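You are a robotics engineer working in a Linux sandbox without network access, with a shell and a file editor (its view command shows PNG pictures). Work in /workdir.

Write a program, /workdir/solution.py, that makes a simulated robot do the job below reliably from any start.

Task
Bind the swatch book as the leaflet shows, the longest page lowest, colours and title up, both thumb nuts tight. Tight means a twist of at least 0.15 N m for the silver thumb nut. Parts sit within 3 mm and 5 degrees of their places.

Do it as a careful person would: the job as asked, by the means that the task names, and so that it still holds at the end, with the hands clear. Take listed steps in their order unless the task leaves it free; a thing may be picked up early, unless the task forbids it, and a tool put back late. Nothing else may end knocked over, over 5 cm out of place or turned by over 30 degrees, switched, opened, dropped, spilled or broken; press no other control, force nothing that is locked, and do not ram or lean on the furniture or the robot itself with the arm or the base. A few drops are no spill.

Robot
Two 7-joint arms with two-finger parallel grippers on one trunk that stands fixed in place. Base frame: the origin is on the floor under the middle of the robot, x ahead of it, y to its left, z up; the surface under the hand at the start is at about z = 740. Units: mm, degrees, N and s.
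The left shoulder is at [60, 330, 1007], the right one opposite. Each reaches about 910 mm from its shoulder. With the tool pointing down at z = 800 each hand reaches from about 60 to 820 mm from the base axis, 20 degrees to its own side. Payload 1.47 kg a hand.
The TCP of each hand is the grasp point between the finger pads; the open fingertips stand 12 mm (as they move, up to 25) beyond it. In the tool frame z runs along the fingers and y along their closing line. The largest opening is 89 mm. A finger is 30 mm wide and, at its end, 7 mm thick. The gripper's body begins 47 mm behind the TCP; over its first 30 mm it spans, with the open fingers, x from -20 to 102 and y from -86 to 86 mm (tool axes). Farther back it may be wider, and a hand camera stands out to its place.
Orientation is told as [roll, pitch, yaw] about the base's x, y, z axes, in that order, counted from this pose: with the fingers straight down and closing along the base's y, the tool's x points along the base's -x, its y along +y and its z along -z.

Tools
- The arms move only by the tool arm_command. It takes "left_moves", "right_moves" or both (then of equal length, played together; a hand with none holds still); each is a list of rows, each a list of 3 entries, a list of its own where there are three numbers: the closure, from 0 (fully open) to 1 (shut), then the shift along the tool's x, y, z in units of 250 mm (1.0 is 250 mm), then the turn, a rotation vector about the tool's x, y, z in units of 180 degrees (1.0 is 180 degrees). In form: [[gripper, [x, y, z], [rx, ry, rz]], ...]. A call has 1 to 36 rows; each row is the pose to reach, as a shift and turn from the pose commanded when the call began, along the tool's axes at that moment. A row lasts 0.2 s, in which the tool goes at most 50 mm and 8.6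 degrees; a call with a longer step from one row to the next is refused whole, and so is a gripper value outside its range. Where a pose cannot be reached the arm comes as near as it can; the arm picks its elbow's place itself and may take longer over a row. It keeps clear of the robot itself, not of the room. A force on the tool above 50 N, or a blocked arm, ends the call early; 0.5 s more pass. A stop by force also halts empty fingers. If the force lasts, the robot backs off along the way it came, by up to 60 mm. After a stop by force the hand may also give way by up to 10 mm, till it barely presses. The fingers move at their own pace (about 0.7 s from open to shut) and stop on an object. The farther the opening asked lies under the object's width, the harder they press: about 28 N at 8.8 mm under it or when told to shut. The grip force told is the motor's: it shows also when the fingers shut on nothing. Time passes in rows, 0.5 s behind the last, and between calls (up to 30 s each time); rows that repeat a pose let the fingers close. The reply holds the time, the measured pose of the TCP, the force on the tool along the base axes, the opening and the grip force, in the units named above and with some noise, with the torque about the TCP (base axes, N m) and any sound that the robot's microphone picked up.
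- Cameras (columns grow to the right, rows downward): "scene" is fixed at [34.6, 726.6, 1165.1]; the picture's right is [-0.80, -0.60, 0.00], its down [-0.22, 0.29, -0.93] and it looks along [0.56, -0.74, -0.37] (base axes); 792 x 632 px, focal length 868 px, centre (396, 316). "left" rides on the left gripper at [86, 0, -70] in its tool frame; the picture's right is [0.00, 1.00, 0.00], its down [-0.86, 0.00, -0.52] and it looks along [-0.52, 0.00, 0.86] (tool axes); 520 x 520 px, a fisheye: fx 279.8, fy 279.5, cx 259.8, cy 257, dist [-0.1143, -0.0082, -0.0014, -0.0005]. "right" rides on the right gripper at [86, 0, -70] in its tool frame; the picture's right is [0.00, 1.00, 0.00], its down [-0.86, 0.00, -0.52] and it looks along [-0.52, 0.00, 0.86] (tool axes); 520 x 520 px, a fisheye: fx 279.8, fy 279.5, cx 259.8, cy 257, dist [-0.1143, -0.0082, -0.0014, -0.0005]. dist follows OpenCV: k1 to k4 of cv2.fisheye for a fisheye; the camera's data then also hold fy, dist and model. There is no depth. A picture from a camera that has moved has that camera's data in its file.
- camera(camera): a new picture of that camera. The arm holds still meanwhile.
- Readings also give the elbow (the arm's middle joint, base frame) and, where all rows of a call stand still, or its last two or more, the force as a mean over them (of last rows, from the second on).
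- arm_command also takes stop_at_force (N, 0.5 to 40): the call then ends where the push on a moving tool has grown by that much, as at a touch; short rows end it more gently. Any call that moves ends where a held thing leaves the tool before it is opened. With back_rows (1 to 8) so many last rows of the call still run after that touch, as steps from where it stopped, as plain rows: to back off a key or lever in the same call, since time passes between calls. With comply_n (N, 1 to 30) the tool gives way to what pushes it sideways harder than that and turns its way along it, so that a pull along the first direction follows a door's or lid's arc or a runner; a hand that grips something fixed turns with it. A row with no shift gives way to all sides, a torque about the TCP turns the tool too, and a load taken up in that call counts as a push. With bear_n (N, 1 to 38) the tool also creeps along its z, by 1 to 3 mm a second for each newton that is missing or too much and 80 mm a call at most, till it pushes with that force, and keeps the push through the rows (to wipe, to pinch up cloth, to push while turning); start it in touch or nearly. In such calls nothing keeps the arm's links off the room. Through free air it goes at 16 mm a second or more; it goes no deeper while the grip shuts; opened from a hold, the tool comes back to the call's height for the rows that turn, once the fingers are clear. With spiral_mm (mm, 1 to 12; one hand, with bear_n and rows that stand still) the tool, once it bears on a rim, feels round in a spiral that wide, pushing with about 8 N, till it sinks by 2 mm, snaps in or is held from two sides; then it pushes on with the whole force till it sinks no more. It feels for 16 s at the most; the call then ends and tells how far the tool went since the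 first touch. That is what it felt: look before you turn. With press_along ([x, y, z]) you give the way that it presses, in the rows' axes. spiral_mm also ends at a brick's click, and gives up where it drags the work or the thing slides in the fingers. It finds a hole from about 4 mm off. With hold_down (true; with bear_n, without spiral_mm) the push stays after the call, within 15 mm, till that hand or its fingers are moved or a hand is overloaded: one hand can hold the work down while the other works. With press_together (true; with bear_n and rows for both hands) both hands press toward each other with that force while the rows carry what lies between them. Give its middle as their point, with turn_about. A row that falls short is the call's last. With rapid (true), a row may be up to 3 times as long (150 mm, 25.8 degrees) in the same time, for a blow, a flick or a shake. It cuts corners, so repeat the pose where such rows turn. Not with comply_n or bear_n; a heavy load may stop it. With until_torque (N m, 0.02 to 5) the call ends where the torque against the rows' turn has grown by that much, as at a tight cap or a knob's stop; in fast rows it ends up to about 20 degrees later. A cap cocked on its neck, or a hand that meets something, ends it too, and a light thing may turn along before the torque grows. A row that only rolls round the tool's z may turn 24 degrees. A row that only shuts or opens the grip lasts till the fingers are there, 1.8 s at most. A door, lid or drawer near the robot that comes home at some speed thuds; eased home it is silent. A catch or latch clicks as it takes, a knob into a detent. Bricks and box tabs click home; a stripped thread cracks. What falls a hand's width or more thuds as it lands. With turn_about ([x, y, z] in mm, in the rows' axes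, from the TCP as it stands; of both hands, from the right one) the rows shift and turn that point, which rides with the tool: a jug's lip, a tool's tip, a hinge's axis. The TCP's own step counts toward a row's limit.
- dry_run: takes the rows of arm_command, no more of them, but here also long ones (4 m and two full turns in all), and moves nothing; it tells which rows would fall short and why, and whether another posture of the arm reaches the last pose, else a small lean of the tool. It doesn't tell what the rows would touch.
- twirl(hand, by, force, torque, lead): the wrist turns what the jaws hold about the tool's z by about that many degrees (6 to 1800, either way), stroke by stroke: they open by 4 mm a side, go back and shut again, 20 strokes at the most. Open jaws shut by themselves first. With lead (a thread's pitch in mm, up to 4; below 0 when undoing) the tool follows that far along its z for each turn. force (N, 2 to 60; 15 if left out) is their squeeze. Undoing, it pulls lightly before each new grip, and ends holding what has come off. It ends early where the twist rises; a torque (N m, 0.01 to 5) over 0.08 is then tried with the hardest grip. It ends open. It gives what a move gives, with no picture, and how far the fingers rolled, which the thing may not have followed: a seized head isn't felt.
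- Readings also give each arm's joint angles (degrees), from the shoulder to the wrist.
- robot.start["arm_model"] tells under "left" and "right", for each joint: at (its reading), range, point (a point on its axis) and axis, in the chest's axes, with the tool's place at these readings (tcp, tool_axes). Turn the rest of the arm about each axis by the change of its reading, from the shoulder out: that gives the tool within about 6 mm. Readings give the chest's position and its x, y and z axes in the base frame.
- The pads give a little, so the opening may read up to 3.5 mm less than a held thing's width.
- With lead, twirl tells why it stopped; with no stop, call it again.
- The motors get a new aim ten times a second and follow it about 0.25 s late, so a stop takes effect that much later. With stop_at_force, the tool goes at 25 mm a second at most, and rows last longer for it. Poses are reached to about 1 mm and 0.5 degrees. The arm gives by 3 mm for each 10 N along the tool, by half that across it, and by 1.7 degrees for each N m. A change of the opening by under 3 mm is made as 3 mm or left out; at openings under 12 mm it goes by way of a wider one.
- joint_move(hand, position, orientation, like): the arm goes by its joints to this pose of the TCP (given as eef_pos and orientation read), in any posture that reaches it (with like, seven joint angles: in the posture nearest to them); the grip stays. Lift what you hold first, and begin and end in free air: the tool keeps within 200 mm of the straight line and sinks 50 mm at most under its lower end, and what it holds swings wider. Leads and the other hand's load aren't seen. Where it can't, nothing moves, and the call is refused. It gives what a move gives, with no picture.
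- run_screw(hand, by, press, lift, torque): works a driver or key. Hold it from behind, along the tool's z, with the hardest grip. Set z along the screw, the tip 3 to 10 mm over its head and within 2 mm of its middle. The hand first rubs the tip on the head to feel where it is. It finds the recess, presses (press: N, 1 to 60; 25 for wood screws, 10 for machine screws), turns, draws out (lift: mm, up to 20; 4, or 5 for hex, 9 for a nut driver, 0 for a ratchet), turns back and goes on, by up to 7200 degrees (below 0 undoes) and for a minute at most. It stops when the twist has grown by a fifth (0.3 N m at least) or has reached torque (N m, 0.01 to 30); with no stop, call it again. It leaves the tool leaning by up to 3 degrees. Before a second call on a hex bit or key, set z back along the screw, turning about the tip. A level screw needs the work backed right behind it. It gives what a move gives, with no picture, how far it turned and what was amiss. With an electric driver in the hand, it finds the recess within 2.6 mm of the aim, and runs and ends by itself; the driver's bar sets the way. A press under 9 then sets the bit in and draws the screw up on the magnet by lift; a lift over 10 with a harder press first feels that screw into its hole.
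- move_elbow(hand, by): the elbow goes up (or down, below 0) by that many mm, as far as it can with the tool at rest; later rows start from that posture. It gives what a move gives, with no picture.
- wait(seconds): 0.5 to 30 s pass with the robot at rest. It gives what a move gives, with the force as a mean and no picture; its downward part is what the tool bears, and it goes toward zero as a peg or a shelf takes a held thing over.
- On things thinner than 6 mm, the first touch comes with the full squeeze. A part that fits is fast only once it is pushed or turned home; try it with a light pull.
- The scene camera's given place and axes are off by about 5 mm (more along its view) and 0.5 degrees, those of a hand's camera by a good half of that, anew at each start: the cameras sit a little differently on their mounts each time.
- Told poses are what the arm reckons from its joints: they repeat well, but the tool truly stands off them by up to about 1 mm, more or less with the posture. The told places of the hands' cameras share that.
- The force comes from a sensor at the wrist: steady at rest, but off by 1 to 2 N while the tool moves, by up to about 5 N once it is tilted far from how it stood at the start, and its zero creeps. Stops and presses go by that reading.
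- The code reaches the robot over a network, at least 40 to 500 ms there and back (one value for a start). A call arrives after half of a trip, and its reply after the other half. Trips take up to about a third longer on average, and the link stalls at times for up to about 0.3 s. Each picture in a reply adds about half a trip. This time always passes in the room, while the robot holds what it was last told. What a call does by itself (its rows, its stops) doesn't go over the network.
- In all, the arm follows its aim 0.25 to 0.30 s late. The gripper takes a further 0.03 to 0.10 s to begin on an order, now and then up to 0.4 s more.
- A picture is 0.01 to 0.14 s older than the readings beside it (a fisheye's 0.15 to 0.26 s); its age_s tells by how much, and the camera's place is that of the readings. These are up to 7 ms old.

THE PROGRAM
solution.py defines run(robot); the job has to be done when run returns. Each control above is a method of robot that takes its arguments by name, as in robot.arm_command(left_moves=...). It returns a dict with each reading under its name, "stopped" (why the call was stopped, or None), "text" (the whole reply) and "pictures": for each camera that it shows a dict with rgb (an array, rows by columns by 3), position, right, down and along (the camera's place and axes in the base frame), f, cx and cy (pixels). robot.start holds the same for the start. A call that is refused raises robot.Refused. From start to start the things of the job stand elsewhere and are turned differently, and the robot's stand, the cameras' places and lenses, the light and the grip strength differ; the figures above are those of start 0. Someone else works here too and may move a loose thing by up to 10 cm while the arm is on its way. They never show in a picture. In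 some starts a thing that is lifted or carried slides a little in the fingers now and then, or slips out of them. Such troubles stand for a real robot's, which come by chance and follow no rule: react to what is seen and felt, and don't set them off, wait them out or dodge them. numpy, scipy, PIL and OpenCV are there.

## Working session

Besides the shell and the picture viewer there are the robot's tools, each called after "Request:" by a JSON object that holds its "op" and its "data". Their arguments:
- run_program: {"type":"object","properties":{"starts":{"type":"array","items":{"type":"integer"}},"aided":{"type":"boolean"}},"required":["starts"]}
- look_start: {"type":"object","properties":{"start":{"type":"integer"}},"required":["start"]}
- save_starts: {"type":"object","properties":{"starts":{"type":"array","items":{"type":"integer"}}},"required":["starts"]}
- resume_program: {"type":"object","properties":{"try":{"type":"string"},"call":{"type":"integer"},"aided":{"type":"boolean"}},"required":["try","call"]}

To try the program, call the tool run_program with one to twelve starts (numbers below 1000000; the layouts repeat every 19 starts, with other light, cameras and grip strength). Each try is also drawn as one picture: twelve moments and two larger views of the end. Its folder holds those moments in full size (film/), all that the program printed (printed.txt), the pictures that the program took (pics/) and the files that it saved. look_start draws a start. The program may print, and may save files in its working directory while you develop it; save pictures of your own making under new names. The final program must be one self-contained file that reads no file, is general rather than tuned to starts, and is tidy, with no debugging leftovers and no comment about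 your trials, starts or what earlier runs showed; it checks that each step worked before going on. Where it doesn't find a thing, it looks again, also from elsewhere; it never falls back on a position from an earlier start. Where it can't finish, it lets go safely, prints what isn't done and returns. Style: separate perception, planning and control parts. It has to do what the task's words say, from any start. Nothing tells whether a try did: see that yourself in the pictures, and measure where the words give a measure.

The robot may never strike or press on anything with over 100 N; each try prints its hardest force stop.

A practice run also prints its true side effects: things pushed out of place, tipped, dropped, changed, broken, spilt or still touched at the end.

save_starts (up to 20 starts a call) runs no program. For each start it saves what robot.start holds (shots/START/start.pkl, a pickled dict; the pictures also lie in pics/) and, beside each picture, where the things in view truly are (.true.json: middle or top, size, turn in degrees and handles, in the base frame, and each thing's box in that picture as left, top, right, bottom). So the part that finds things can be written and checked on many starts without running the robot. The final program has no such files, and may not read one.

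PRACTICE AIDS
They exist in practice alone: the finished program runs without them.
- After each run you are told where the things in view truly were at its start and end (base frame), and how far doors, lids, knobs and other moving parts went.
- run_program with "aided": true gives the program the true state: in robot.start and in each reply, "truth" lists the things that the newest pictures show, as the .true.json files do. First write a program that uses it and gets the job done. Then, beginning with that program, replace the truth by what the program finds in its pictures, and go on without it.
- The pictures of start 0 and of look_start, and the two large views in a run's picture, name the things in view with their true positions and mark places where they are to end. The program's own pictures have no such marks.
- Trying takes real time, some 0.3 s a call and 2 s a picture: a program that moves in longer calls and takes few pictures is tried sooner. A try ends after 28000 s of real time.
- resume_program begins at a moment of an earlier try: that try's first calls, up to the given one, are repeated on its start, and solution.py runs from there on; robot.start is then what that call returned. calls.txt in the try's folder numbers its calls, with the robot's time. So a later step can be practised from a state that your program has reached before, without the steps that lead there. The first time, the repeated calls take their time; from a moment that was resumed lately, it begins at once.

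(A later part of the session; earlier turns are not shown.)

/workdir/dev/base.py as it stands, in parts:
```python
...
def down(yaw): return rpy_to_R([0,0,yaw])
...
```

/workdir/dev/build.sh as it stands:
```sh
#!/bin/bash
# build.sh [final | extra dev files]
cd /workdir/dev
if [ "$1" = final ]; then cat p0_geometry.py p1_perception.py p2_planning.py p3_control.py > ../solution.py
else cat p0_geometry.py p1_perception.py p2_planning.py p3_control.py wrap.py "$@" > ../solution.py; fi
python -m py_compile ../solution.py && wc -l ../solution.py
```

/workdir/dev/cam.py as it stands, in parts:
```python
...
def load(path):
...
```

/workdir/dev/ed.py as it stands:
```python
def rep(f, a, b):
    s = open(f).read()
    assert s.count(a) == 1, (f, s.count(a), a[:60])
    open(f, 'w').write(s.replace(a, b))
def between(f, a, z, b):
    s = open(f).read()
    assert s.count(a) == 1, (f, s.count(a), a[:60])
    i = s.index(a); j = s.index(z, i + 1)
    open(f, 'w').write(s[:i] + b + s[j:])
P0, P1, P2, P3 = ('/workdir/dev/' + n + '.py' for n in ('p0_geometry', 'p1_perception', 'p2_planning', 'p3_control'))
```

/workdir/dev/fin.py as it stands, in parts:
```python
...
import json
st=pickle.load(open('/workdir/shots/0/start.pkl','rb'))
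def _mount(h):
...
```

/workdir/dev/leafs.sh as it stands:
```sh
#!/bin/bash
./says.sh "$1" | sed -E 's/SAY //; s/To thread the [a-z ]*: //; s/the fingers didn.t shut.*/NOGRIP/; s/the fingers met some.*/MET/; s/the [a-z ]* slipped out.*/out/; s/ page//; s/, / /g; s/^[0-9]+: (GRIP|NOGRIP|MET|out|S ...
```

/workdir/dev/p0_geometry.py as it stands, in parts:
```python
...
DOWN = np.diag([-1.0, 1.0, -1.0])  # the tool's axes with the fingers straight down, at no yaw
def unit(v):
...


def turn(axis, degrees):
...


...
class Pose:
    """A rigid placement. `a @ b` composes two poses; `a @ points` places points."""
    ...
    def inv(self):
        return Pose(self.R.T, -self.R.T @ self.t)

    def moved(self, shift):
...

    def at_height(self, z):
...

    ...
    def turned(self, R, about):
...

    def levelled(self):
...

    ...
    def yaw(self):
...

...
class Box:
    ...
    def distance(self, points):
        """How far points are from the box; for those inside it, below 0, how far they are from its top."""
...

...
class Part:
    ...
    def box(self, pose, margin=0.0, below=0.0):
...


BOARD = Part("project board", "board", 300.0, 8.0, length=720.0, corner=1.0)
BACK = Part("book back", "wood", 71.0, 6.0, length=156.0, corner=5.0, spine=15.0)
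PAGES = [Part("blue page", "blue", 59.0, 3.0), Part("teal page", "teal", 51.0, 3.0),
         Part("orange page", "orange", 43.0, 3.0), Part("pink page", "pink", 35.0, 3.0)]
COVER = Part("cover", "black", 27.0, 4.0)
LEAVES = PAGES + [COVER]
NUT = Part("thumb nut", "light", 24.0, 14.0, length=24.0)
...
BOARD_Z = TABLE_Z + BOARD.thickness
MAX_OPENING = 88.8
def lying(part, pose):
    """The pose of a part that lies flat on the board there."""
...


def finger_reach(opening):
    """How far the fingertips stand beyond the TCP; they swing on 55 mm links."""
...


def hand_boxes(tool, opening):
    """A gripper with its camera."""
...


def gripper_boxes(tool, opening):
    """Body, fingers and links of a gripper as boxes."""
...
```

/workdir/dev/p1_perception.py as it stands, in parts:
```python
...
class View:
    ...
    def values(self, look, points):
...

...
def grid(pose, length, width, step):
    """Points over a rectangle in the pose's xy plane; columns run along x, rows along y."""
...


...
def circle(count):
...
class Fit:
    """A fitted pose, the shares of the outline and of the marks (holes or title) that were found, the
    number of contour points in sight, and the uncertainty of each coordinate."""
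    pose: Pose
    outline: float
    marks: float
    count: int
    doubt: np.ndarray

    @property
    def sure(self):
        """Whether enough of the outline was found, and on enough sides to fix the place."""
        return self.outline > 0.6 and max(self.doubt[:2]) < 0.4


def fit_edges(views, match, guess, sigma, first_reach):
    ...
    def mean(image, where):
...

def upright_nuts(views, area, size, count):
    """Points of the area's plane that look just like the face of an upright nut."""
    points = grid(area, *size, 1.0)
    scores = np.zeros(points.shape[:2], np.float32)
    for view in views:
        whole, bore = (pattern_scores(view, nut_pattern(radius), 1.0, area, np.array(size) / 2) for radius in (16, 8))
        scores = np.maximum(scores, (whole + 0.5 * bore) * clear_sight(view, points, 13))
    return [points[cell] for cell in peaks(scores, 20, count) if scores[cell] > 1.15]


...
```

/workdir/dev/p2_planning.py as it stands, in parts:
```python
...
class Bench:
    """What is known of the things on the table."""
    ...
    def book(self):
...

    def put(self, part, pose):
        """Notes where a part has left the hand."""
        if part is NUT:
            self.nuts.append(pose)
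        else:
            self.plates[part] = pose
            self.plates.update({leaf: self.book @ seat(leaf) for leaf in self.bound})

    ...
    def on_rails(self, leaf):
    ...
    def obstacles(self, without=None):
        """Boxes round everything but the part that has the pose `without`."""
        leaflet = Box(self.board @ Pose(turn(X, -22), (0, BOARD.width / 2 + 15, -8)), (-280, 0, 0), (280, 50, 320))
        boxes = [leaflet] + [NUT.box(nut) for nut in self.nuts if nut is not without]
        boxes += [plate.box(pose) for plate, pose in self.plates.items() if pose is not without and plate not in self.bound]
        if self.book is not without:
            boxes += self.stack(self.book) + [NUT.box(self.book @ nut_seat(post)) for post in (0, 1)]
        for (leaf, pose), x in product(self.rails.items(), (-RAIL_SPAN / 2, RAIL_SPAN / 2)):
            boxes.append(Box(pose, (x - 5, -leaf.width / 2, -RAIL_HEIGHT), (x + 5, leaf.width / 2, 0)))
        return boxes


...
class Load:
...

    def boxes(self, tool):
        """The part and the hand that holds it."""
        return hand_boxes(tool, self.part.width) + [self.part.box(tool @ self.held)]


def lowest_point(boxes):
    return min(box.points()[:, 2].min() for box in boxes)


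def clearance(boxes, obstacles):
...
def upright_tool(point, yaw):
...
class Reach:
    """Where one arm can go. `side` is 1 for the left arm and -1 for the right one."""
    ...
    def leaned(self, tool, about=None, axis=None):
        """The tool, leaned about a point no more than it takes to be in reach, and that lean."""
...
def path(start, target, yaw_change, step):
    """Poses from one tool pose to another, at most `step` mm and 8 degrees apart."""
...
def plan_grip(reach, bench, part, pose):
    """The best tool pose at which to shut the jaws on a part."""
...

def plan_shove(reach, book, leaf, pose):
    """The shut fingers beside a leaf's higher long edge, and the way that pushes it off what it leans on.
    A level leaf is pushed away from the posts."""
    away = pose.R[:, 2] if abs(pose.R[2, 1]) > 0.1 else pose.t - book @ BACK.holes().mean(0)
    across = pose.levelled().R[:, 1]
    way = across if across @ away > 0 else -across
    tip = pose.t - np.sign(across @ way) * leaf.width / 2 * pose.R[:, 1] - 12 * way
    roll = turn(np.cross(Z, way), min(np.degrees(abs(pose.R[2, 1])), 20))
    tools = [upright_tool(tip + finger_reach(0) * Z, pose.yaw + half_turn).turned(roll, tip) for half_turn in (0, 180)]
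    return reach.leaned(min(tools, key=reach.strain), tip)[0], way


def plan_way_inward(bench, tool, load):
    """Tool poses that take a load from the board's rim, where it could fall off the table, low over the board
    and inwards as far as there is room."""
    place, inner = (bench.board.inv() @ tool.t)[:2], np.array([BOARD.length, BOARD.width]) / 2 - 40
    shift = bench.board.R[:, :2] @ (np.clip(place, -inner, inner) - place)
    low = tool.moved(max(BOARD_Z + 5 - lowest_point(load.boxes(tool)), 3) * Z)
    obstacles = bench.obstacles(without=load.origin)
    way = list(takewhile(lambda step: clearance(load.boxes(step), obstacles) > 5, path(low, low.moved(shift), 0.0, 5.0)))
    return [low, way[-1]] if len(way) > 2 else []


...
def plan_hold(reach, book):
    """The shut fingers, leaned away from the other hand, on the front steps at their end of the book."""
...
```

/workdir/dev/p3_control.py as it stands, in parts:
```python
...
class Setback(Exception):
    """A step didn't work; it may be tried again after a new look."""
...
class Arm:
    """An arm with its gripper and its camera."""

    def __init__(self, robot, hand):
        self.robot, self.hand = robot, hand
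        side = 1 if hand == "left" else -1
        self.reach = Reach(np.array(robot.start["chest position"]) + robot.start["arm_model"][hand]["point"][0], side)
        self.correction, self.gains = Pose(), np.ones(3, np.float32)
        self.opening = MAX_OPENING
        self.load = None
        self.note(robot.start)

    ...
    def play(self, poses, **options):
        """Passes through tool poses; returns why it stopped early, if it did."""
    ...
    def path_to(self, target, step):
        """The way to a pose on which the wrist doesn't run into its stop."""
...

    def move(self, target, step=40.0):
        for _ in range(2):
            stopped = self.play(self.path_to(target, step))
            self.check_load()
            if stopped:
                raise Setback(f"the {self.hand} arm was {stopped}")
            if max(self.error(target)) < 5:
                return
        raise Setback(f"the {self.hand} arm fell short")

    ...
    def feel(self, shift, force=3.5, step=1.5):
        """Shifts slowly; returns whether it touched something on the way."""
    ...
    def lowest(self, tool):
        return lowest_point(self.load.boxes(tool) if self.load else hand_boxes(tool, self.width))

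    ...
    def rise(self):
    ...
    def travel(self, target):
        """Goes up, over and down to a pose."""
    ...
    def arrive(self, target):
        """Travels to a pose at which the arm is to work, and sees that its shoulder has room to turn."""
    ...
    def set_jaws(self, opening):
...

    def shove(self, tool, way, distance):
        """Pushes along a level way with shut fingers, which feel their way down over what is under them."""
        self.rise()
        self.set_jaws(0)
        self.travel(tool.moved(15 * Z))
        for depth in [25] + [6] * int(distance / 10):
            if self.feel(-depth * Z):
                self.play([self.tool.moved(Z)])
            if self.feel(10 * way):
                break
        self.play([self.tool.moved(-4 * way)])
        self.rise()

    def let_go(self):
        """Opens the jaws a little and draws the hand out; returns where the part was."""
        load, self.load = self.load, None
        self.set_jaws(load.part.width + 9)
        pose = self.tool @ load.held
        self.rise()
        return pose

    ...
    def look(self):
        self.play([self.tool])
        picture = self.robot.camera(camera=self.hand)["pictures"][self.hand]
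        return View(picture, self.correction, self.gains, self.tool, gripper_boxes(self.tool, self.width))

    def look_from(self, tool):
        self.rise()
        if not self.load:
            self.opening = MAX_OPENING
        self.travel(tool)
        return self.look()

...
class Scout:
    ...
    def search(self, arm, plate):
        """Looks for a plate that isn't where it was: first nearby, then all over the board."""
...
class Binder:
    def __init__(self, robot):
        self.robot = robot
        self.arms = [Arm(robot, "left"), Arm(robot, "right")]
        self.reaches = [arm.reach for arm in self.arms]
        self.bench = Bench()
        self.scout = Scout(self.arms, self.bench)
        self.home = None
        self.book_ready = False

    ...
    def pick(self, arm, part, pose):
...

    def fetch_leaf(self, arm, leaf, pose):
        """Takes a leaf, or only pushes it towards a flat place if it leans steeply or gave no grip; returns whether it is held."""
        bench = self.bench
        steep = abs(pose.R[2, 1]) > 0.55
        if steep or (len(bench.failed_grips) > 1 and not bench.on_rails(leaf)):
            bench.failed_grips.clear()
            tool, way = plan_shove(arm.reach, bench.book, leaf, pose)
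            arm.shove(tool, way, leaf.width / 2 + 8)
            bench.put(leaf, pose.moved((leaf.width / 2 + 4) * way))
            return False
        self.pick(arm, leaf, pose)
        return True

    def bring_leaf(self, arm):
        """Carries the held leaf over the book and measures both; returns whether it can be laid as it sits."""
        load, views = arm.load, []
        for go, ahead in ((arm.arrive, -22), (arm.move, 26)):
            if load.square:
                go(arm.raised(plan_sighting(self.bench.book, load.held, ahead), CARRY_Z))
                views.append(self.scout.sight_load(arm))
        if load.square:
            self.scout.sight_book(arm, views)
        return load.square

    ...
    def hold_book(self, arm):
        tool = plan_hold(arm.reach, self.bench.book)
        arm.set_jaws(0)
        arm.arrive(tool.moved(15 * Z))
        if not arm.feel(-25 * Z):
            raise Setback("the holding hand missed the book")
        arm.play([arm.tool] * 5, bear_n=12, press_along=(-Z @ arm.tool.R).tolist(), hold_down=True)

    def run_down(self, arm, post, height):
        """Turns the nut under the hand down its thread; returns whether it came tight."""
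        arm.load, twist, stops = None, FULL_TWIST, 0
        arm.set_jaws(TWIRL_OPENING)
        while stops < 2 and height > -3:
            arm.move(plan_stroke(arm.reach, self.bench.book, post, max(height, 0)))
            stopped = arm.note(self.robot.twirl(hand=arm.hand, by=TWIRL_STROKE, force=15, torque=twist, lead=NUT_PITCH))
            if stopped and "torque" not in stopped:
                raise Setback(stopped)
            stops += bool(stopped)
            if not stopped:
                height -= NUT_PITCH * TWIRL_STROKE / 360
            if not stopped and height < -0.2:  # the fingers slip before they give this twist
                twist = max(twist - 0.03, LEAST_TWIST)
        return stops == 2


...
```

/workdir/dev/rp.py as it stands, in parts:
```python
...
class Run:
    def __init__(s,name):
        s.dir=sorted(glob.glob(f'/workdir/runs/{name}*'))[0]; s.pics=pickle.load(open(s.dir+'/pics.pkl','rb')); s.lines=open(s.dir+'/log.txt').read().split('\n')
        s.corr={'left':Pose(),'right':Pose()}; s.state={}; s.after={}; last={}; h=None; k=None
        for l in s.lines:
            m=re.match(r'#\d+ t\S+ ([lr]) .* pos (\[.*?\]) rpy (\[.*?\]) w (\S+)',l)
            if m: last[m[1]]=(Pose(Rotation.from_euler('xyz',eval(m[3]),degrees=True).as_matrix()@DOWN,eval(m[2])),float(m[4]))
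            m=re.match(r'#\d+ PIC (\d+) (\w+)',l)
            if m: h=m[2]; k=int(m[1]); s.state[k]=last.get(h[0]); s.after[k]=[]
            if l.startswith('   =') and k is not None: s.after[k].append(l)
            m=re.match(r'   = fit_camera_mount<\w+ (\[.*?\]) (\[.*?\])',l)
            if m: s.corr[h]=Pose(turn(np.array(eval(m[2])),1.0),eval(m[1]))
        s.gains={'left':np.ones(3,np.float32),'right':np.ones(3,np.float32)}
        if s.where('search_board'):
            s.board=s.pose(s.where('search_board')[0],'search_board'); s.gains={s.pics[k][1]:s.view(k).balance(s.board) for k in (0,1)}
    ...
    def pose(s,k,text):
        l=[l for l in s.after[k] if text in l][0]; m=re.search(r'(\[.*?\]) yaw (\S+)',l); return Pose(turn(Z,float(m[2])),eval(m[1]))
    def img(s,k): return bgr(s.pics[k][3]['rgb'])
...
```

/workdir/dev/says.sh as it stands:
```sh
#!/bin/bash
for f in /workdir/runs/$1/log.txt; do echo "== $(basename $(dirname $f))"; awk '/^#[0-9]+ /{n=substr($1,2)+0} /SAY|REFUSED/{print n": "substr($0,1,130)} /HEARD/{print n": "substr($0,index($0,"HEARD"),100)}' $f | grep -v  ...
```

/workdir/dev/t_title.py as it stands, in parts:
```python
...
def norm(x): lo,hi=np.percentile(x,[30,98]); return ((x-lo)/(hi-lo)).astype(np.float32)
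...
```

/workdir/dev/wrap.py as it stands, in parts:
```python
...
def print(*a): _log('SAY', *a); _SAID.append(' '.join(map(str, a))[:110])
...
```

View /workdir/v1.png

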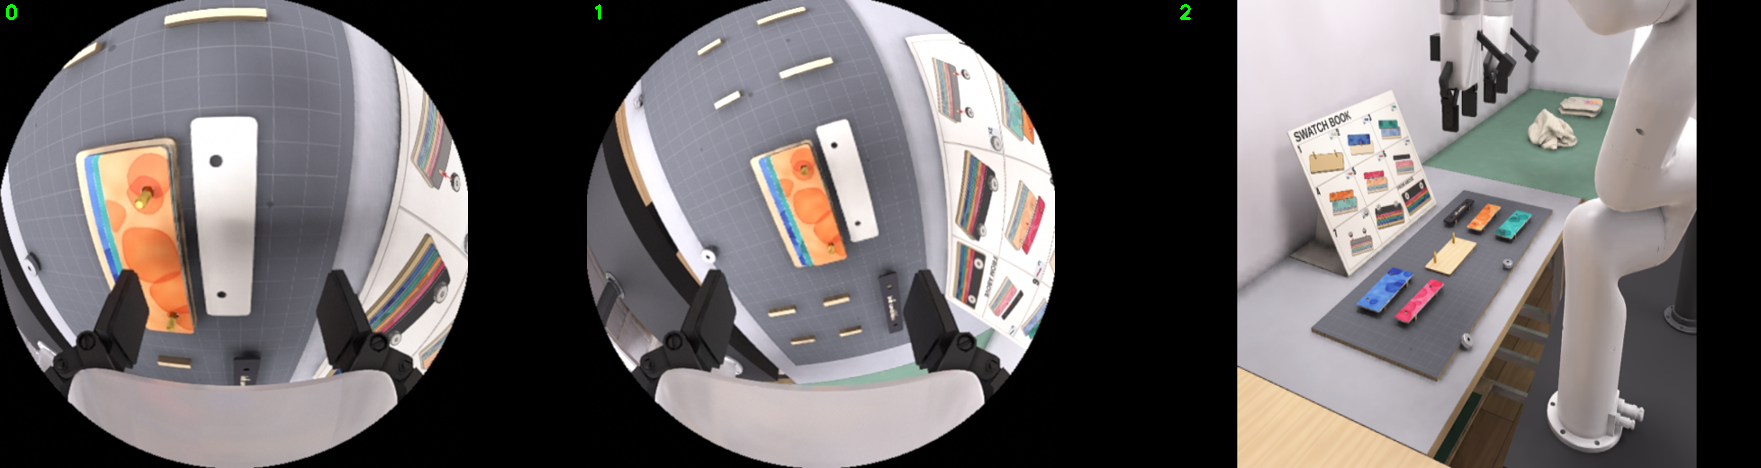

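```bash
cd /workdir/dev; cat > a.py <<'E'
from ed import *
rep(P2,'''    def put(self, part, pose):''','''    @property
    def leaflet(self):
        """A box round wherever the leaflet may lean on its stand behind the board."""
        return Box(self.board @ Pose(turn(X, -32), (0, BOARD.width / 2 + 13, -BOARD.thickness)), (-300, 0, 0), (300, 300, 330))

    def put(self, part, pose):''')
between(P2,'        leaflet = Box(self.board @ Pose(turn(X, -22)','        boxes += [plate.box(pose)','''        boxes = [self.leaflet] + [NUT.box(nut) for nut in self.nuts if nut is not without]
''')
between(P2,'def plan_shove(','def plan_way_inward','''def fingertips_at(reach, point, yaw, lean=np.eye(3)):
    """The tool pose that has the shut fingertips at a point, with their width along a yaw."""
    tools = [upright_tool(point + finger_reach(0) * Z, yaw + half_turn).turned(lean, point) for half_turn in (0, 180)]
    return reach.leaned(min(tools, key=reach.strain), point)[0]


def plan_shove(reach, leaf, pose):
    """The fingertips behind a steep leaf's upper edge, and the shift that pushes it off what it leans on."""
    upward = np.sign(pose.R[2, 1]) * pose.R[:, 1]
    way = -unit(upward * (1, 1, 0))
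    tool = fingertips_at(reach, pose.t + leaf.width / 2 * upward - 13 * way, pose.yaw, turn(np.cross(Z, way), 20))
    return tool, (leaf.width / 2 + 8) * way


def plan_drag(reach, bench, leaf, pose):
    """The fingertips on a leaf's face, and the shift that draws it towards more room on the board."""
    points, obstacles = grid(pose.levelled().at_height(BOARD_Z), leaf.length, leaf.width, 4.0), bench.obstacles(without=pose)

    def crowding(shift):
        room = np.min([box.distance(points + shift) for box in obstacles], axis=0)
        overhang = BOARD.box(bench.board).distance(points + shift)
        return np.mean(20 - room.clip(0, 20) + 2 * overhang) + np.linalg.norm(shift) / 200

    shifts = np.vstack([length * circle(24) for length in (15, 30, 45)])
    return fingertips_at(reach, pose.t + 20 * pose.R[:, 2] * (1, 1, 0), pose.yaw), min(shifts, key=crowding)


def plan_look(bench, tool):
    """A tool pose to look from, drawn back till the open hand is clear of the leaflet."""
    while clearance(hand_boxes(tool, MAX_OPENING), [bench.leaflet]) < 5:
        tool = tool.moved(-5 * bench.board.R[:, 1])
    return tool


''')
rep(P3,'''    def __init__(self, robot, hand):
        self.robot, self.hand = robot, hand''','''    def __init__(self, robot, hand, bench):
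        self.robot, self.hand, self.bench = robot, hand, bench''')
rep(P3,'''        self.arms = [Arm(robot, "left"), Arm(robot, "right")]
        self.reaches = [arm.reach for arm in self.arms]
        self.bench = Bench()
''','''        self.bench = Bench()
        self.arms = [Arm(robot, hand, self.bench) for hand in ("left", "right")]
        self.reaches = [arm.reach for arm in self.arms]
''')
rep(P3,'''    def move(self, target, step=40.0):
        for _ in range(2):''','''    def boxes(self, tool):
        return self.load.boxes(tool) if self.load else hand_boxes(tool, self.opening)

    def move(self, target, step=40.0):
        blocked = [clearance(self.boxes(tool), [self.bench.leaflet]) <= 0 for tool in self.path_to(target, step)]
        if blocked[-1] or any(dropwhile(bool, blocked)):
            raise Setback(f"the leaflet is in the {self.hand} hand's way")
        for _ in range(2):''')
rep(P3,'''lowest_point(self.load.boxes(tool) if self.load else hand_boxes(tool, self.width))''','lowest_point(self.boxes(tool))')
rep(P3,'hand_boxes(tool, self.opening)','hand_boxes(tool, self.width)')
between(P3,'    def shove(self, tool','    def let_go','''    def touch(self, tool):
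        """Brings the shut fingers down at a pose, till they touch or are 15 mm under it."""
        self.rise()
        self.set_jaws(0)
        self.arrive(tool.moved(15 * Z))
        return self.feel(-30 * Z)

    def press(self, poses, force, **options):
        """Passes through tool poses while pushing down."""
        self.play(poses, bear_n=force, press_along=(-Z @ self.tool.R).tolist(), **options)

    def shove(self, tool, shift):
        if self.touch(tool):
            self.play([self.tool.moved(Z)])
        self.feel(shift)
        self.play([self.tool.moved(-8 * unit(shift))])

    def drag(self, tool, shift):
        if self.touch(tool):
            self.press([self.tool] * 4 + path(self.tool, self.tool.moved(shift), 0.0, 3.0), 4.0)

''')
rep(P3,'''self.tool, gripper_boxes(self.tool, self.width))''','''self.tool, [self.bench.leaflet, *gripper_boxes(self.tool, self.width)])''')
rep(P3,'''        if not self.load:
            self.opening = MAX_OPENING
        self.travel(tool)
        return self.look()''','''        if not self.load:
            self.opening = MAX_OPENING
        self.travel(plan_look(self.bench, tool))
        return self.look()''')
between(P3,'        tool = plan_hold(arm.reach','    def run_down','''        if not arm.touch(plan_hold(arm.reach, self.bench.book)):
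            raise Setback("the holding hand missed the book")
        arm.press([arm.tool] * 5, 12.0, hold_down=True)

''')
between(P3,'    def fetch_leaf(','    def bring_leaf','''    def fetch_leaf(self, arm, leaf, pose):
        """Takes a leaf; one that leans steeply or gave no grip is only shifted. Returns whether it is held."""
        bench = self.bench
        if abs(pose.R[2, 1]) > 0.55:
            tool, shift = plan_shove(arm.reach, leaf, pose)
            arm.shove(tool, shift)
        elif bench.failed_grips and not bench.on_rails(leaf):
            tool, shift = plan_drag(arm.reach, bench, leaf, pose)
            bench.failed_grips.clear()
            arm.drag(tool, shift)
        else:
            self.pick(arm, leaf, pose)
            return True
        bench.put(leaf, pose.moved(shift))
        return False

''')
E
python a.py; cat > b.py <<'E'
from rp import *
out=[]
for d in sorted(glob.glob('/workdir/runs/01[467]*')+glob.glob('/workdir/runs/02[356]*')):
    s=int(d.split('start')[1]); L=open(d+'/log.txt').read().split('\n'); P=lambda t:(lambda m:Pose(turn(Z,float(m[2])),eval(m[1])))(re.search(r'(\[.*?\]) yaw (\S+)',[l for l in L if t in l and 'None' not in l][0]))
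    b=Bench(); b.board=P('search_board'); f=b.leaflet.pose.inv(); worst={}
    for l in L:
        m=re.match(r'#(\d+) t\S+ ([lr]) \S+ (\S+) pos (\[.*?\]) rpy (\[.*?\]) w (\S+)',l)
        if not m: continue
        t=eval(m[4])
        if (f@t)[1]<-130: continue
        tool=Pose(Rotation.from_euler('xyz',eval(m[5]),degrees=True).as_matrix()@DOWN,t)
        room=-max((f@x.points())[:,1].max() for x in hand_boxes(tool,float(m[6]))); k='look' if 'look' in m[3] else 'work'
        if room<worst.get(k,(99,))[0]: worst[k]=(round(room),m[3].split('<')[-1][:9])
    if any(v[0]<12 for v in worst.values()): out.append(f"{d[14:17]}_{s}(L{s%19}) {worst.get('look')} {worst.get('work')}".replace("'",''))
print('; '.join(out))
E
python b.py
```

```text
014_69(L12) (27, fasten) (-13, fasten); 014_88(L12) (34, fasten) (11, fasten); 016_114(L0) (3, fasten) (10, fasten); 016_118(L4) (17, fasten) (9, fasten); 016_122(L8) (24, fasten) (9, fasten); 016_125(L11) (42, fasten) (11, fasten); 017_126(L12) (29, fetch_nut) (-14, f2); 017_132(L18) (6, fasten) (-24, fasten); 023_556(L5) (-12, fetch_nut) (36, thread); 026_12(L12) (-1, locate_le) (32, thread); 026_7(L7) (-48, locate_le) (24, thread)
```

```bash
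cd /workdir/dev; cat > b.py <<'E'
from rp import *
for d in ('014_start69','017_start126','017_start132'):
    L=open('/workdir/runs/'+d+'/log.txt').read().split('\n'); P=lambda t:(lambda m:Pose(turn(Z,float(m[2])),eval(m[1])))(re.search(r'(\[.*?\]) yaw (\S+)',[l for l in L if t in l and 'None' not in l][0]))
    b=Bench(); b.board=P('search_board'); f=b.leaflet.pose.inv(); n=0
    for l in L:
        m=re.match(r'#(\d+) t\S+ ([lr]) \S+ (\S+) pos (\[.*?\]) rpy (\[.*?\]) w (\S+)',l)
        if not m: continue
        t=eval(m[4]); tool=Pose(Rotation.from_euler('xyz',eval(m[5]),degrees=True).as_matrix()@DOWN,t)
        room=-max((f@x.points())[:,1].max() for x in hand_boxes(tool,float(m[6])))
        if room<0 and n<3: n+=1; print(d,m[1],m[3][:50],round(room),(b.board.inv()@np.array(t)).round(),m[5])
E
python b.py
```

```text
014_start69 354 move<travel<take<pick<fetch_nut<fasten 0 [-216.  141.   51.] [0.0, 0.0, 119.8]
014_start69 355 feel<take<pick<fetch_nut<fasten -13 [-216.  140.   27.] [0.1, -0.1, 119.8]
014_start69 356 take<pick<fetch_nut<fasten -12 [-216.  141.   30.] [0.0, 0.0, 119.8]
017_start126 557 move<travel<take<pick<fetch_nut<fasten -1 [-217.  141.   52.] [-0.1, -0.3, 119.8]
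017_start126 558 settle<take<pick<fetch_nut<fasten<f2 -1 [-217.  141.   51.] [-0.1, -0.2, 119.8]
017_start126 559 feel<take<pick<fetch_nut<fasten<f2 -14 [-217.  142.   28.] [-0.1, -0.3, 119.8]
017_start132 541 move<travel<take<pick<fetch_nut<fasten -8 [ 11. 176.  77.] [-16.3, 8.9, -178.6]
017_start132 542 move<travel<take<pick<fetch_nut<fasten -24 [ 10. 175.  46.] [-16.5, 9.0, -178.9]
017_start132 543 settle<take<pick<fetch_nut<fasten<f2 -23 [ 11. 176.  48.] [-16.5, 9.0, -179.4]
```

```bash
cd /workdir/dev; cat > lay.py <<'E'
from rp import *
st=pickle.load(open('/workdir/shots/0/start.pkl','rb'))
R=[Reach(np.array(st['chest position'])+st['arm_model'][h]['point'][0],s) for h,s in (('left',1),('right',-1))]
def layouts():
  seen=set()
  for d in sorted(glob.glob('/workdir/runs/01[67]*')+glob.glob('/workdir/runs/02[35]*')):
    s=int(d.split('start')[1])%19
    if s in seen: continue
    seen.add(s); L=open(d+'/log.txt').read().split('\n'); P=lambda t:(lambda m:Pose(turn(Z,float(m[2])),eval(m[1])))(re.search(r'(\[.*?\]) yaw (\S+)',[l for l in L if t in l and 'None' not in l][0]))
    b=Bench(); b.board=P('search_board'); b.rails={l:P('survey '+l.name).at_height(759) for l in LEAVES}; b.put(BACK,lying(BACK,P('survey book back')))
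    for l in LEAVES: b.plates[l]=b.rails[l].moved(l.thickness*Z)
    b.nuts=[Pose(t=(*p,762)) for p in eval(re.search(r'(\[.*\])',[l for l in L if 'upright_nuts' in l][0])[1])]
    yield s,b
def near(p): return min(R,key=lambda r:np.linalg.norm(r.shoulder-p))
E
cat > b.py <<'E'
from lay import *
for s,b in layouts():
    g=plan_grip(near(b.plates[COVER].t),b,COVER,b.plates[COVER]); out=[round(clearance(hand_boxes(g,35),[b.leaflet]))]
    if s==12:
        b.bound=LEAVES[:1]; b.put(BACK,b.book); p=b.plates[PAGES[1]]=b.book@Pose(turn(X,-8),(13,59,0)); t0=time.time(); t,sh=plan_drag(R[0],b,PAGES[1],p); print('drag',b.book.inv()@t.t,sh@b.book.R,time.time()-t0)
    b.bound=list(LEAVES); b.put(BACK,b.book)
    for n in b.nuts:
        if (b.board.inv()@n.t)[1]>100: out+=[round(clearance(hand_boxes(plan_grip(r,b,NUT,n),40),[b.leaflet])) for r in R]
    print(s,out,end='; ')
E
python b.py; ./build.sh x_leaf.py; sed -i "s/    def shove2(arm, \*a).*/&\n    drag = Arm.drag\n    def drag2(arm, tool, shift): _log('SAY DRAG', _r(shift @ bench.book.R, 0)[:2]); return drag(arm, tool, shift)\n    Arm.drag = drag2/" x_leaf.py; sed -i 's/SHOVE|DROP/SHOVE|DRAG|DROP/; s/s\/: SEEN\/\//s\/: SEEN\/\/; s\/ err \\[-?[01] -?[01] -?[012]\\] -?[012]$\/\//' leafs.sh; ./build.sh x_leaf.py
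```

```text
0 [42, 9, 14]; 1 [46]; 2 [51]; 3 [42]; 4 [43, 8, 10]; 5 [44]; 6 [41]; 7 [43]; 8 [46, 14, 21, 10, 12]; 9 [43]; 11 [44, 17, 12]; 13 [42, 11, 11]; 10 [45]; drag [13.   61.78 24.08] [ 1.88 29.94  0.  ] 0.05446004867553711
12 [41, 6, 10]; 14 [45]; 15 [45]; 16 [47]; 17 [45]; 18 [42]; 1964 ../solution.py
1967 ../solution.py
```

Request:
{"op": "run_program", "data": {"starts": [5,7,12,15,16,2,17], "aided": true}}

```text
start 5: the program ran to its end; ended at 1504 s after 831 calls; force stops 0; side effects: none; picture: runs/027_start5/film.png
truly, at the start (base frame, mm): blue swatch page middle [579.0, 269.0, 760.0], turned -81.0 degrees; teal swatch page middle [477.0, -148.0, 760.0], turned -86.0 degrees; orange swatch page middle [566.0, -136.0, 760.0], turned -82.0 degrees; pink swatch page middle [490.0, 257.0, 760.0], turned -85.0 degrees; black book cover middle [645.0, -126.0, 761.0], turned -84.0 degrees; silver thumb nut middle [411.0, 135.0, 755.0], turned 150.0 degrees; silver thumb nut middle [366.0, 211.0, 755.0], turned 165.0 degrees; swatch book back middle [542.0, 62.0, 763.0], turned -83.0 degrees; grey project board middle [535.0, 61.0, 749.0], turned -83.0 degrees
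truly, at the end (base frame, mm): blue swatch page middle [545.0, 62.0, 755.0], turned -82.0 degrees; teal swatch page middle [549.0, 63.0, 758.0], turned -82.0 degrees; orange swatch page middle [553.0, 63.0, 761.0], turned -83.0 degrees; pink swatch page middle [557.0, 63.0, 764.0], turned -83.0 degrees; black book cover middle [601.0, 62.0, 750.0], turned -83.0 degrees; silver thumb nut middle [411.0, 135.0, 755.0], turned 150.0 degrees; silver thumb nut middle [366.0, 211.0, 755.0], turned 165.0 degrees; swatch book back middle [542.0, 62.0, 763.0], turned -82.0 degrees; grey project board middle [535.0, 61.0, 749.0], turned -83.0 degrees; swatch book leaflet middle [815.0, 12.0, 873.0], turned -80.0 degrees
CAP
: the orange page slipped out of the fingers | pink page: the pink page slipped out of the fingers | pink page: the pink page slipped out of the fingers | pink page: the book isn't where it was | cover: the cover slipped out of the fingers | cover: the fingers didn't shut on the cover | cover: the cover slipped out of the fingers | cover: the cover wasn't found | cover: the cover can't be made out [831 calls, 1501.3 s, real 2381]

start 7: the program ran to its end; ended at 680 s after 433 calls; force stops 0; side effects: none; picture: runs/027_start7/film.png
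truly, at the start (base frame, mm): blue swatch page middle [534.0, 173.0, 760.0], turned -92.0 degrees; teal swatch page middle [348.0, -214.0, 760.0], turned -97.0 degrees; orange swatch page middle [438.0, -221.0, 760.0], turned -93.0 degrees; pink swatch page middle [444.0, 180.0, 760.0], turned -96.0 degrees; black book cover middle [518.0, -227.0, 761.0], turned -95.0 degrees; silver thumb nut middle [310.0, 245.0, 750.0], turned 119.0 degrees; silver thumb nut middle [308.0, -29.0, 755.0], turned -154.0 degrees; swatch book back middle [455.0, -21.0, 763.0], turned -94.0 degrees; grey project board middle [448.0, -21.0, 749.0], turned -94.0 degrees; swatch book leaflet middle [732.0, -78.0, 873.0], turned -96.0 degrees
truly, at the end (base frame, mm): blue swatch page middle [460.0, -22.0, 755.0], turned -94.0 degrees; teal swatch page middle [389.0, -158.0, 756.0], turned -84.0 degrees; orange swatch page middle [453.0, -211.0, 760.0], turned -81.0 degrees; pink swatch page middle [444.0, 180.0, 760.0], turned -97.0 degrees; black book cover middle [518.0, -227.0, 761.0], turned -95.0 degrees; silver thumb nut middle [310.0, 245.0, 750.0], turned 119.0 degrees; silver thumb nut middle [308.0, -29.0, 755.0], turned -154.0 degrees
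Not done: thread the teal page; thread t [433 calls, 679.9 s, real 916]

start 12: the program ran to its end; ended at 1127 s after 724 calls; force stops 0; side effects: none; picture: runs/027_start12/film.png
truly, at the start (base frame, mm): blue swatch page middle [582.0, 337.0, 760.0], turned -77.0 degrees; teal swatch page middle [507.0, -85.0, 760.0], turned -82.0 degrees; orange swatch page middle [595.0, -68.0, 760.0], turned -78.0 degrees; pink swatch page middle [494.0, 320.0, 760.0], turned -81.0 degrees; black book cover middle [673.0, -52.0, 761.0], turned -80.0 degrees; silver thumb nut middle [395.0, 110.0, 751.0], turned 129.0 degrees; silver thumb nut middle [644.0, 367.0, 755.0], turned 20.0 degrees; swatch book back middle [558.0, 129.0, 763.0], turned -79.0 degrees; grey project board middle [552.0, 128.0, 749.0], turned -79.0 degrees
truly, at the end (base frame, mm): blue swatch page middle [560.0, 129.0, 755.0], turned -78.0 degrees; teal swatch page middle [564.0, 130.0, 758.0], turned -78.0 degrees; orange swatch page middle [568.0, 131.0, 761.0], turned -78.0 degrees; pink swatch page middle [573.0, 132.0, 764.0], turned -78.0 degrees; black book cover middle [576.0, 133.0, 768.0], turned -78.0 degrees; silver thumb nut middle [395.0, 110.0, 750.0], turned 131.0 degrees; silver thumb nut middle [644.0, 367.0, 755.0], turned 20.0 degrees; swatch book back middle [556.0, 129.0, 763.0], turned -78.0 degrees; grey project board middle [552.0, 128.0, 749.0], turned -79.0 degrees; cream t-shirt middle [771.0, -786.0, 770.0], its own corners (two of the hem, then the upper outer ends) [[722.0, -813.0, 741.0], [722.0, -749.0, 741.0], [735.0, -696.0, 741.0], [818.0, -795.0, 741.0]], the middle of its top edge [750.0, -738.0, 773.0], 22% lying open
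The swatch book is bound. [724 calls, 1126.7 s, real 1782]

start 15: the program ran to its end; ended at 764 s after 460 calls; force stops 0; side effects: none; picture: runs/027_start15/film.png
truly, at the start (base frame, mm): blue swatch page middle [524.0, 214.0, 760.0], turned -86.0 degrees; teal swatch page middle [383.0, -191.0, 760.0], turned -91.0 degrees; orange swatch page middle [473.0, -188.0, 760.0], turned -87.0 degrees; pink swatch page middle [434.0, 211.0, 760.0], turned -90.0 degrees; black book cover middle [553.0, -185.0, 761.0], turned -89.0 degrees; silver thumb nut middle [372.0, 290.0, 755.0], turned 37.0 degrees; silver thumb nut middle [388.0, 71.0, 755.0], turned 26.0 degrees; swatch book back middle [467.0, 12.0, 763.0], turned -88.0 degrees; grey project board middle [461.0, 12.0, 749.0], turned -88.0 degrees; swatch book leaflet middle [750.0, 34.0, 873.0], turned -87.0 degrees
truly, at the end (base frame, mm): blue swatch page middle [471.0, 12.0, 755.0], turned -88.0 degrees; teal swatch page middle [425.0, -63.0, 756.0], turned -75.0 degrees; orange swatch page middle [486.0, -181.0, 760.0], turned -93.0 degrees; pink swatch page middle [434.0, 211.0, 760.0], turned -90.0 degrees; black book cover middle [553.0, -185.0, 761.0], turned -89.0 degrees; silver thumb nut middle [372.0, 290.0, 755.0], turned 37.0 degrees; silver thumb nut middle [388.0, 71.0, 755.0], turned 26.0 degrees; black hand wheel middle [510.0, 780.0, 782.0], turned -99.0 degrees; beech feed block middle [394.0, 791.0, 765.0], turned -85.0 degrees; parts rest middle [506.0, 870.0, 751.0], turned -88.0 degrees; black bearing clamp middle [371.0, 871.0, 748.0], turned -85.0 degrees; white bed plate middle [528.0, 896.0, 765.0], turned 2.0 degrees
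Not done: thread the teal page; thread t [460 calls, 764.1 s, real 1103]

start 16: the program ran to its end; ended at 782 s after 500 calls; force stops 0; side effects: none; picture: runs/027_start16/film.png
truly, at the start (base frame, mm): blue swatch page middle [637.0, 293.0, 760.0], turned -76.0 degrees; teal swatch page middle [570.0, -131.0, 760.0], turned -81.0 degrees; orange swatch page middle [658.0, -112.0, 760.0], turned -77.0 degrees; pink swatch page middle [549.0, 273.0, 760.0], turned -80.0 degrees; black book cover middle [736.0, -95.0, 761.0], turned -79.0 degrees; silver thumb nut middle [687.0, 172.0, 755.0], turned 173.0 degrees; silver thumb nut middle [565.0, -16.0, 755.0], turned 160.0 degrees; swatch book back middle [617.0, 84.0, 763.0], turned -78.0 degrees; grey project board middle [611.0, 82.0, 749.0], turned -78.0 degrees
truly, at the end (base frame, mm): blue swatch page middle [621.0, 84.0, 755.0], turned -78.0 degrees; teal swatch page middle [626.0, 85.0, 758.0], turned -79.0 degrees; orange swatch page middle [629.0, 86.0, 761.0], turned -78.0 degrees; pink swatch page middle [634.0, 87.0, 764.0], turned -78.0 degrees; black book cover middle [638.0, 88.0, 768.0], turned -78.0 degrees; silver thumb nut middle [687.0, 172.0, 755.0], turned 173.0 degrees; silver thumb nut middle [565.0, -15.0, 755.0], turned 160.0 degrees; black hand wheel middle [522.0, 847.0, 782.0], turned -88.0 degrees; beech feed block middle [406.0, 837.0, 765.0], turned -75.0 degrees
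The swatch book is bound. [500 calls, 781.5 s, real 1168]

start 2: the program ran to its end; ended at 961 s after 659 calls; force stops 0; side effects: none; picture: runs/027_start2/film.png
truly, at the start (base frame, mm): blue swatch page middle [707.0, 297.0, 760.0], turned -75.0 degrees; teal swatch page middle [644.0, -127.0, 760.0], turned -80.0 degrees; orange swatch page middle [732.0, -108.0, 760.0], turned -76.0 degrees; pink swatch page middle [619.0, 277.0, 760.0], turned -79.0 degrees; black book cover middle [810.0, -90.0, 761.0], turned -78.0 degrees; silver thumb nut middle [494.0, 328.0, 755.0], turned 67.0 degrees; silver thumb nut middle [556.0, 19.0, 755.0], turned -175.0 degrees
truly, at the end (base frame, mm): blue swatch page middle [694.0, 89.0, 755.0], turned -78.0 degrees; teal swatch page middle [698.0, 90.0, 758.0], turned -78.0 degrees; orange swatch page middle [702.0, 90.0, 761.0], turned -78.0 degrees; pink swatch page middle [706.0, 91.0, 764.0], turned -78.0 degrees; black book cover middle [710.0, 92.0, 768.0], turned -78.0 degrees; silver thumb nut middle [494.0, 328.0, 755.0], turned 67.0 degrees; silver thumb nut middle [556.0, 19.0, 755.0], turned -175.0 degrees
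The swatch book is bound. [659 calls, 961.0 s, real 1495]

start 17: the program ran to its end; ended at 1482 s after 749 calls; force stops 0; side effects: none; picture: runs/027_start17/film.png
truly, at the start (base frame, mm): blue swatch page middle [639.0, 270.0, 760.0], turned -84.0 degrees; teal swatch page middle [512.0, -140.0, 760.0], turned -89.0 degrees; orange swatch page middle [602.0, -133.0, 760.0], turned -85.0 degrees; pink swatch page middle [549.0, 264.0, 760.0], turned -88.0 degrees; black book cover middle [682.0, -128.0, 761.0], turned -87.0 degrees; silver thumb nut middle [479.0, 63.0, 755.0], turned 22.0 degrees; silver thumb nut middle [672.0, -8.0, 755.0], turned -115.0 degrees; swatch book back middle [590.0, 66.0, 763.0], turned -86.0 degrees; grey project board middle [583.0, 66.0, 749.0], turned -86.0 degrees
truly, at the end (base frame, mm): blue swatch page middle [594.0, 66.0, 758.0], turned -86.0 degrees; teal swatch page middle [546.0, -64.0, 757.0], turned -89.0 degrees; orange swatch page middle [601.0, -131.0, 760.0], turned -86.0 degrees; pink swatch page middle [549.0, 264.0, 760.0], turned -88.0 degrees; black book cover middle [682.0, -128.0, 761.0], turned -87.0 degrees; silver thumb nut middle [479.0, 63.0, 755.0], turned 22.0 degrees; silver thumb nut middle [672.0, -10.0, 755.0], turned -115.0 degrees; beech feed block middle [489.0, 842.0, 765.0], turned -83.0 degrees; black hand wheel middle [605.0, 835.0, 782.0], turned -97.0 degrees
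Not done: thread the teal page; thread t [749 calls, 1482.0 s, real 2192]
```

```bash
cd /workdir/dev; ./leafs.sh '027*' > /tmp/l.txt; grep -c "^  " /tmp/l.txt; grep -v -E "^  [a-z]+\|[0-9]+ [^|]*\|GRIP [-0-9 ]*$" /tmp/l.txt | cut -c1-900
```

```text
49

027_start12
  orange|345 [21 9 20] y0 r37 p-0|SHOVE|367 [21 -4 7] y0 r-1 p-0|GRIP 75 1 0
  cover|519 [157 55 5] y-2 r30 p-0|GRIP 0 0 30|NOGRIP|539 [157 55 4] y-2 r30 p-0|DRAG [10.0 -11.0]|560 [157 55 4] y-1 r28 p-0|GRIP 0 0 28|NOGRIP|578 [157 55 4] y-1 r29 p-0|DRAG [12.0 -8.0]|590 [157 55 3] y-1 r-15 p1 err [-1 -1 -2] -12|GRIP 62 10 5|NOGRIP|609 [157 54 4] y-2 r28 p-0|DRAG [12.0 -8.0]|621 [157 54 4] y-2 r14 p-0 err [0 0 -1] -12|GRIP 0 0 14|NOGRIP|640 [158 52 -2] y-1 r1 p0|DRAG [12.0 -8.0]|653 [169 43 -1] y-1 r1 p0|GRIP 18 1 0
  cover|678 [110 43 6] y-3 r-47 p0|SHOVE|701 [108 44 -5] y-8 r-0 p-0 err [-1 1 -4] 0|GRIP 0 0 0
027_start15
  teal|166 [86 -39 4] y-3 r19 p0|GRIP 0 20 1|MET|181 [85 -39 5] y-3 r19 p0|DRAG [-28.0 -35.0]|202 [84 -40 5] y-3 r18 p0|GRIP 0 10 8|NOGRIP|224 [83 -41 5] y-3 r18 p-0|DRAG [-28.0 -35.0]|245 [83 -40 4] y-3 r17 p0|GRIP 18 10 7|NOGRIP|264 [82 -43 4] y-0 r16 p1|DRAG [-28.0 -35.0]|285 [81 -44 4] y-0 r17 p0|GRIP 18 10 7|NOGRIP|306 [81 -46 4] y2 r17 p0|DRAG [-28.0 -35.0]|327 [80 -46 4] y2 r17 p0|GRIP 18 10 7|NOGRIP|346 [79 -48 4] y3 r16 p0|DRAG [-28.0 -35.0]|367 [79 -48 4] y3 r17 p0|GRIP 18 10 7|NOGRIP|386 [78 -50 4] y5 r17 p0|DRAG [-28.0 -35.0]|407 [78 -50 4] y5 r17 p0|GRIP 18 10 7|NOGRIP|426 [78 -52 4] y7 r16 p0|DRAG [-28.0 -35.0]|447 [77 -53 4] y7 r16 p0|GRIP 0 0 16|NOGRIP|460: Not done: thread the teal; thread the orange page; thread the pin
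027_start16
027_start17
  blue|95 [-50 35 16] y-1 r-42 p0|SHOVE|117 [-49 49 13] y-1 r-34 p0|SHOVE|139 [-49 56 12] y-1 r-33 p0|GRIP 62 20 13|NOGRIP|157 [-49 59 1] y-1 r-7 p-0|DRAG [-2.0 30.0]|178 [-49 59 1] y-1 r-8 p-0|GRIP -62 0 8|NOGRIP|197 [-56 66 0] y18 r-8 p-0|DRAG [5.0 30.0]|218 [-56 66 1] y18 r-8 p0|GRIP -62 0 8|NOGRIP|239 [-61 70 1] y35 r-8 p0|DRAG [-5.0 14.0]|251 [-61 70 1] y35 r-8 p-0|GRIP 18 0 8|NOGRIP|269 [-58 66 2] y34 r-3 p-2|DRAG [-5.0 14.0]|281 [-58 66 2] y34 r-3 p-2|GRIP 18 0 4
  blue|302 [-12 7 18] y-1 r32 p-0|GRIP 0 0 32|MET|318 [-12 2 17] y-1 r29 p-0|DRAG [-15.0 42.0]|331 [-25 43 17] y-1 r29 p-0|GRIP -75 20 9|NOGRIP|350 [-24 39 15] y-3 r25 p-0|DRAG [-4.0 45.0]|362 [-25 82 16] y-3 r26 p-0|GRIP 0 20 6|397: the book isn't where it was
  teal|501 [168 -70 4] y0 r-16 p0 err [2 2 1] 0|GRIP -18 10 6|MET|517 [168 -70 4] y0 r-16 p0 err [2 1 1] 0|DRAG [-44.0 -7.0]|538 [167 -70 4] y0 r-16 p0 err [2 1 1] 0|GRIP -18 10 6|MET|557 [168 -70 4] y0 r-16 p-0 err [2 0 0] -0|DRAG [-44.0 -7.0]|575 [166 -71 4] y1 r-16 p0 err [2 1 1] -0|GRIP -18 10 6|MET|590 [166 -70 4] y1 r-16 p0 err [2 1 1] 0|DRAG [-44.0 -7.0]|611 [166 -71 4] y0 r-16 p0 err [2 1 1] -0|GRIP -18 10 6|MET|627 [166 -71 4] y1 r-16 p-0 err [2 0 0] 0|DRAG [-44.0 -7.0]|648 [165 -71 4] y0 r-16 p0|GRIP -18 10 6|MET|664 [166 -71 4] y0 r-16 p-0|DRAG [-44.0 -7.0]|682 [165 -71 4] y0 r-16 p-0 err [2 0 0] -1|GRIP -18 10 6|MET|699 [165 -71 4] y0 r-16 p-0 err [2 0 1] 0|DRAG [-44.0 -7.0]|720 [164 -71 4] y0 r-16 p0 err [2 1 0] 0|GRIP 0 10 6|MET|749: Not done: thread the teal; thread the orange page; thread the pin
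027_start2
  teal|231 [12 6 20] y0 r33 p-0|GRIP 0 10 23|NOGRIP|249 [12 2 18] y0 r29 p-0|DRAG [4.0 45.0]|261 [17 45 19] y1 r30 p-0|GRIP 0 0 30|NOGRIP|280 [16 48 18] y1 r29 p-0|DRAG [4.0 45.0]|292 [20 90 18] y2 r30 p-0|GRIP 0 20 10|327: the book isn't where it was
027_start5
  blue|113 [-19 35 18] y-1 r-44 p-0|SHOVE|127 [-19 54 2] y180 r7 p0|GRIP 0 0 7|NOGRIP|150 [-19 52 2] y-0 r-7 p-0|DRAG [0.0 45.0]|172 [-18 52 2] y-0 r-7 p-0|GRIP 0 0 7|NOGRIP|191 [-18 49 2] y0 r-7 p-0|DRAG [0.0 45.0]|213 [-18 49 2] y0 r-7 p-0|GRIP 0 0 7|NOGRIP|232 [-18 55 1] y0 r-6 p-0|DRAG [0.0 30.0]|253 [-18 55 1] y0 r-7 p-0|GRIP 0 0 7|NOGRIP|271 [-18 53 1] y0 r-6 p-0|DRAG [0.0 45.0]|293 [-18 54 1] y0 r-6 p-0|GRIP 0 0 6|NOGRIP|311 [-17 53 2] y0 r-6 p-0|DRAG [0.0 45.0]|332 [-17 54 1] y0 r-6 p-0|GRIP 0 0 6
  pink|555 [-12 -16 11] y-1 r21 p-0|GRIP 0 0 21|570: the book isn't where it was
  cover|640 [100 45 3] y-3 r-31 p-0 err [-1 1 0] 3|GRIP 0 10 21|NOGRIP|660 [101 47 0] y-2 r-15 p-0|DRAG [-39.0 23.0]|683 [83 58 -2] y-4 r-0 p0|GRIP 18 0 0
  cover|752: the cover wasn't found|826: the cover can't be made out
027_start7
  teal|177 [147 -63 4] y-1 r-20 p0|GRIP -18 20 0|NOGRIP|201 [146 -60 4] y0 r-18 p0|DRAG [-13.0 -7.0]|213 [145 -60 3] y2 r-18 p0|GRIP 0 0 18|MET|229 [145 -60 4] y2 r-18 p0|DRAG [-13.0 -7.0]|241 [145 -60 4] y3 r-18 p0|GRIP 0 0 18|MET|257 [145 -60 3] y3 r-18 p0|DRAG [-13.0 -7.0]|269 [144 -61 3] y4 r-18 p0|GRIP 0 0 18|MET|287 [145 -61 3] y4 r-18 p0|DRAG [-13.0 -7.0]|299 [144 -61 4] y5 r-18 p0|GRIP -18 20 2|NOGRIP|319 [144 -55 2] y5 r-15 p0|DRAG [-8.0 -12.0]|332 [143 -55 2] y6 r-15 p0|GRIP -18 10 5|MET|349 [143 -55 3] y6 r-16 p0|DRAG [-8.0 -12.0]|361 [142 -56 2] y8 r-16 p0|GRIP -18 10 6|MET|377 [142 -56 3] y8 r-16 p0|DRAG [-27.0 -13.0]|395 [140 -57 3] y8 r-16 p0|GRIP -18 10 6|MET|411 [141 -57 3]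 y8 r-16 p0|DRAG [-11.0 -10.0]|423 [140 -57 3] y10 r-16 p0|GRIP -18 10 6|MET|433: Not done: thread the teal; thread the orange page; thread the pin
```

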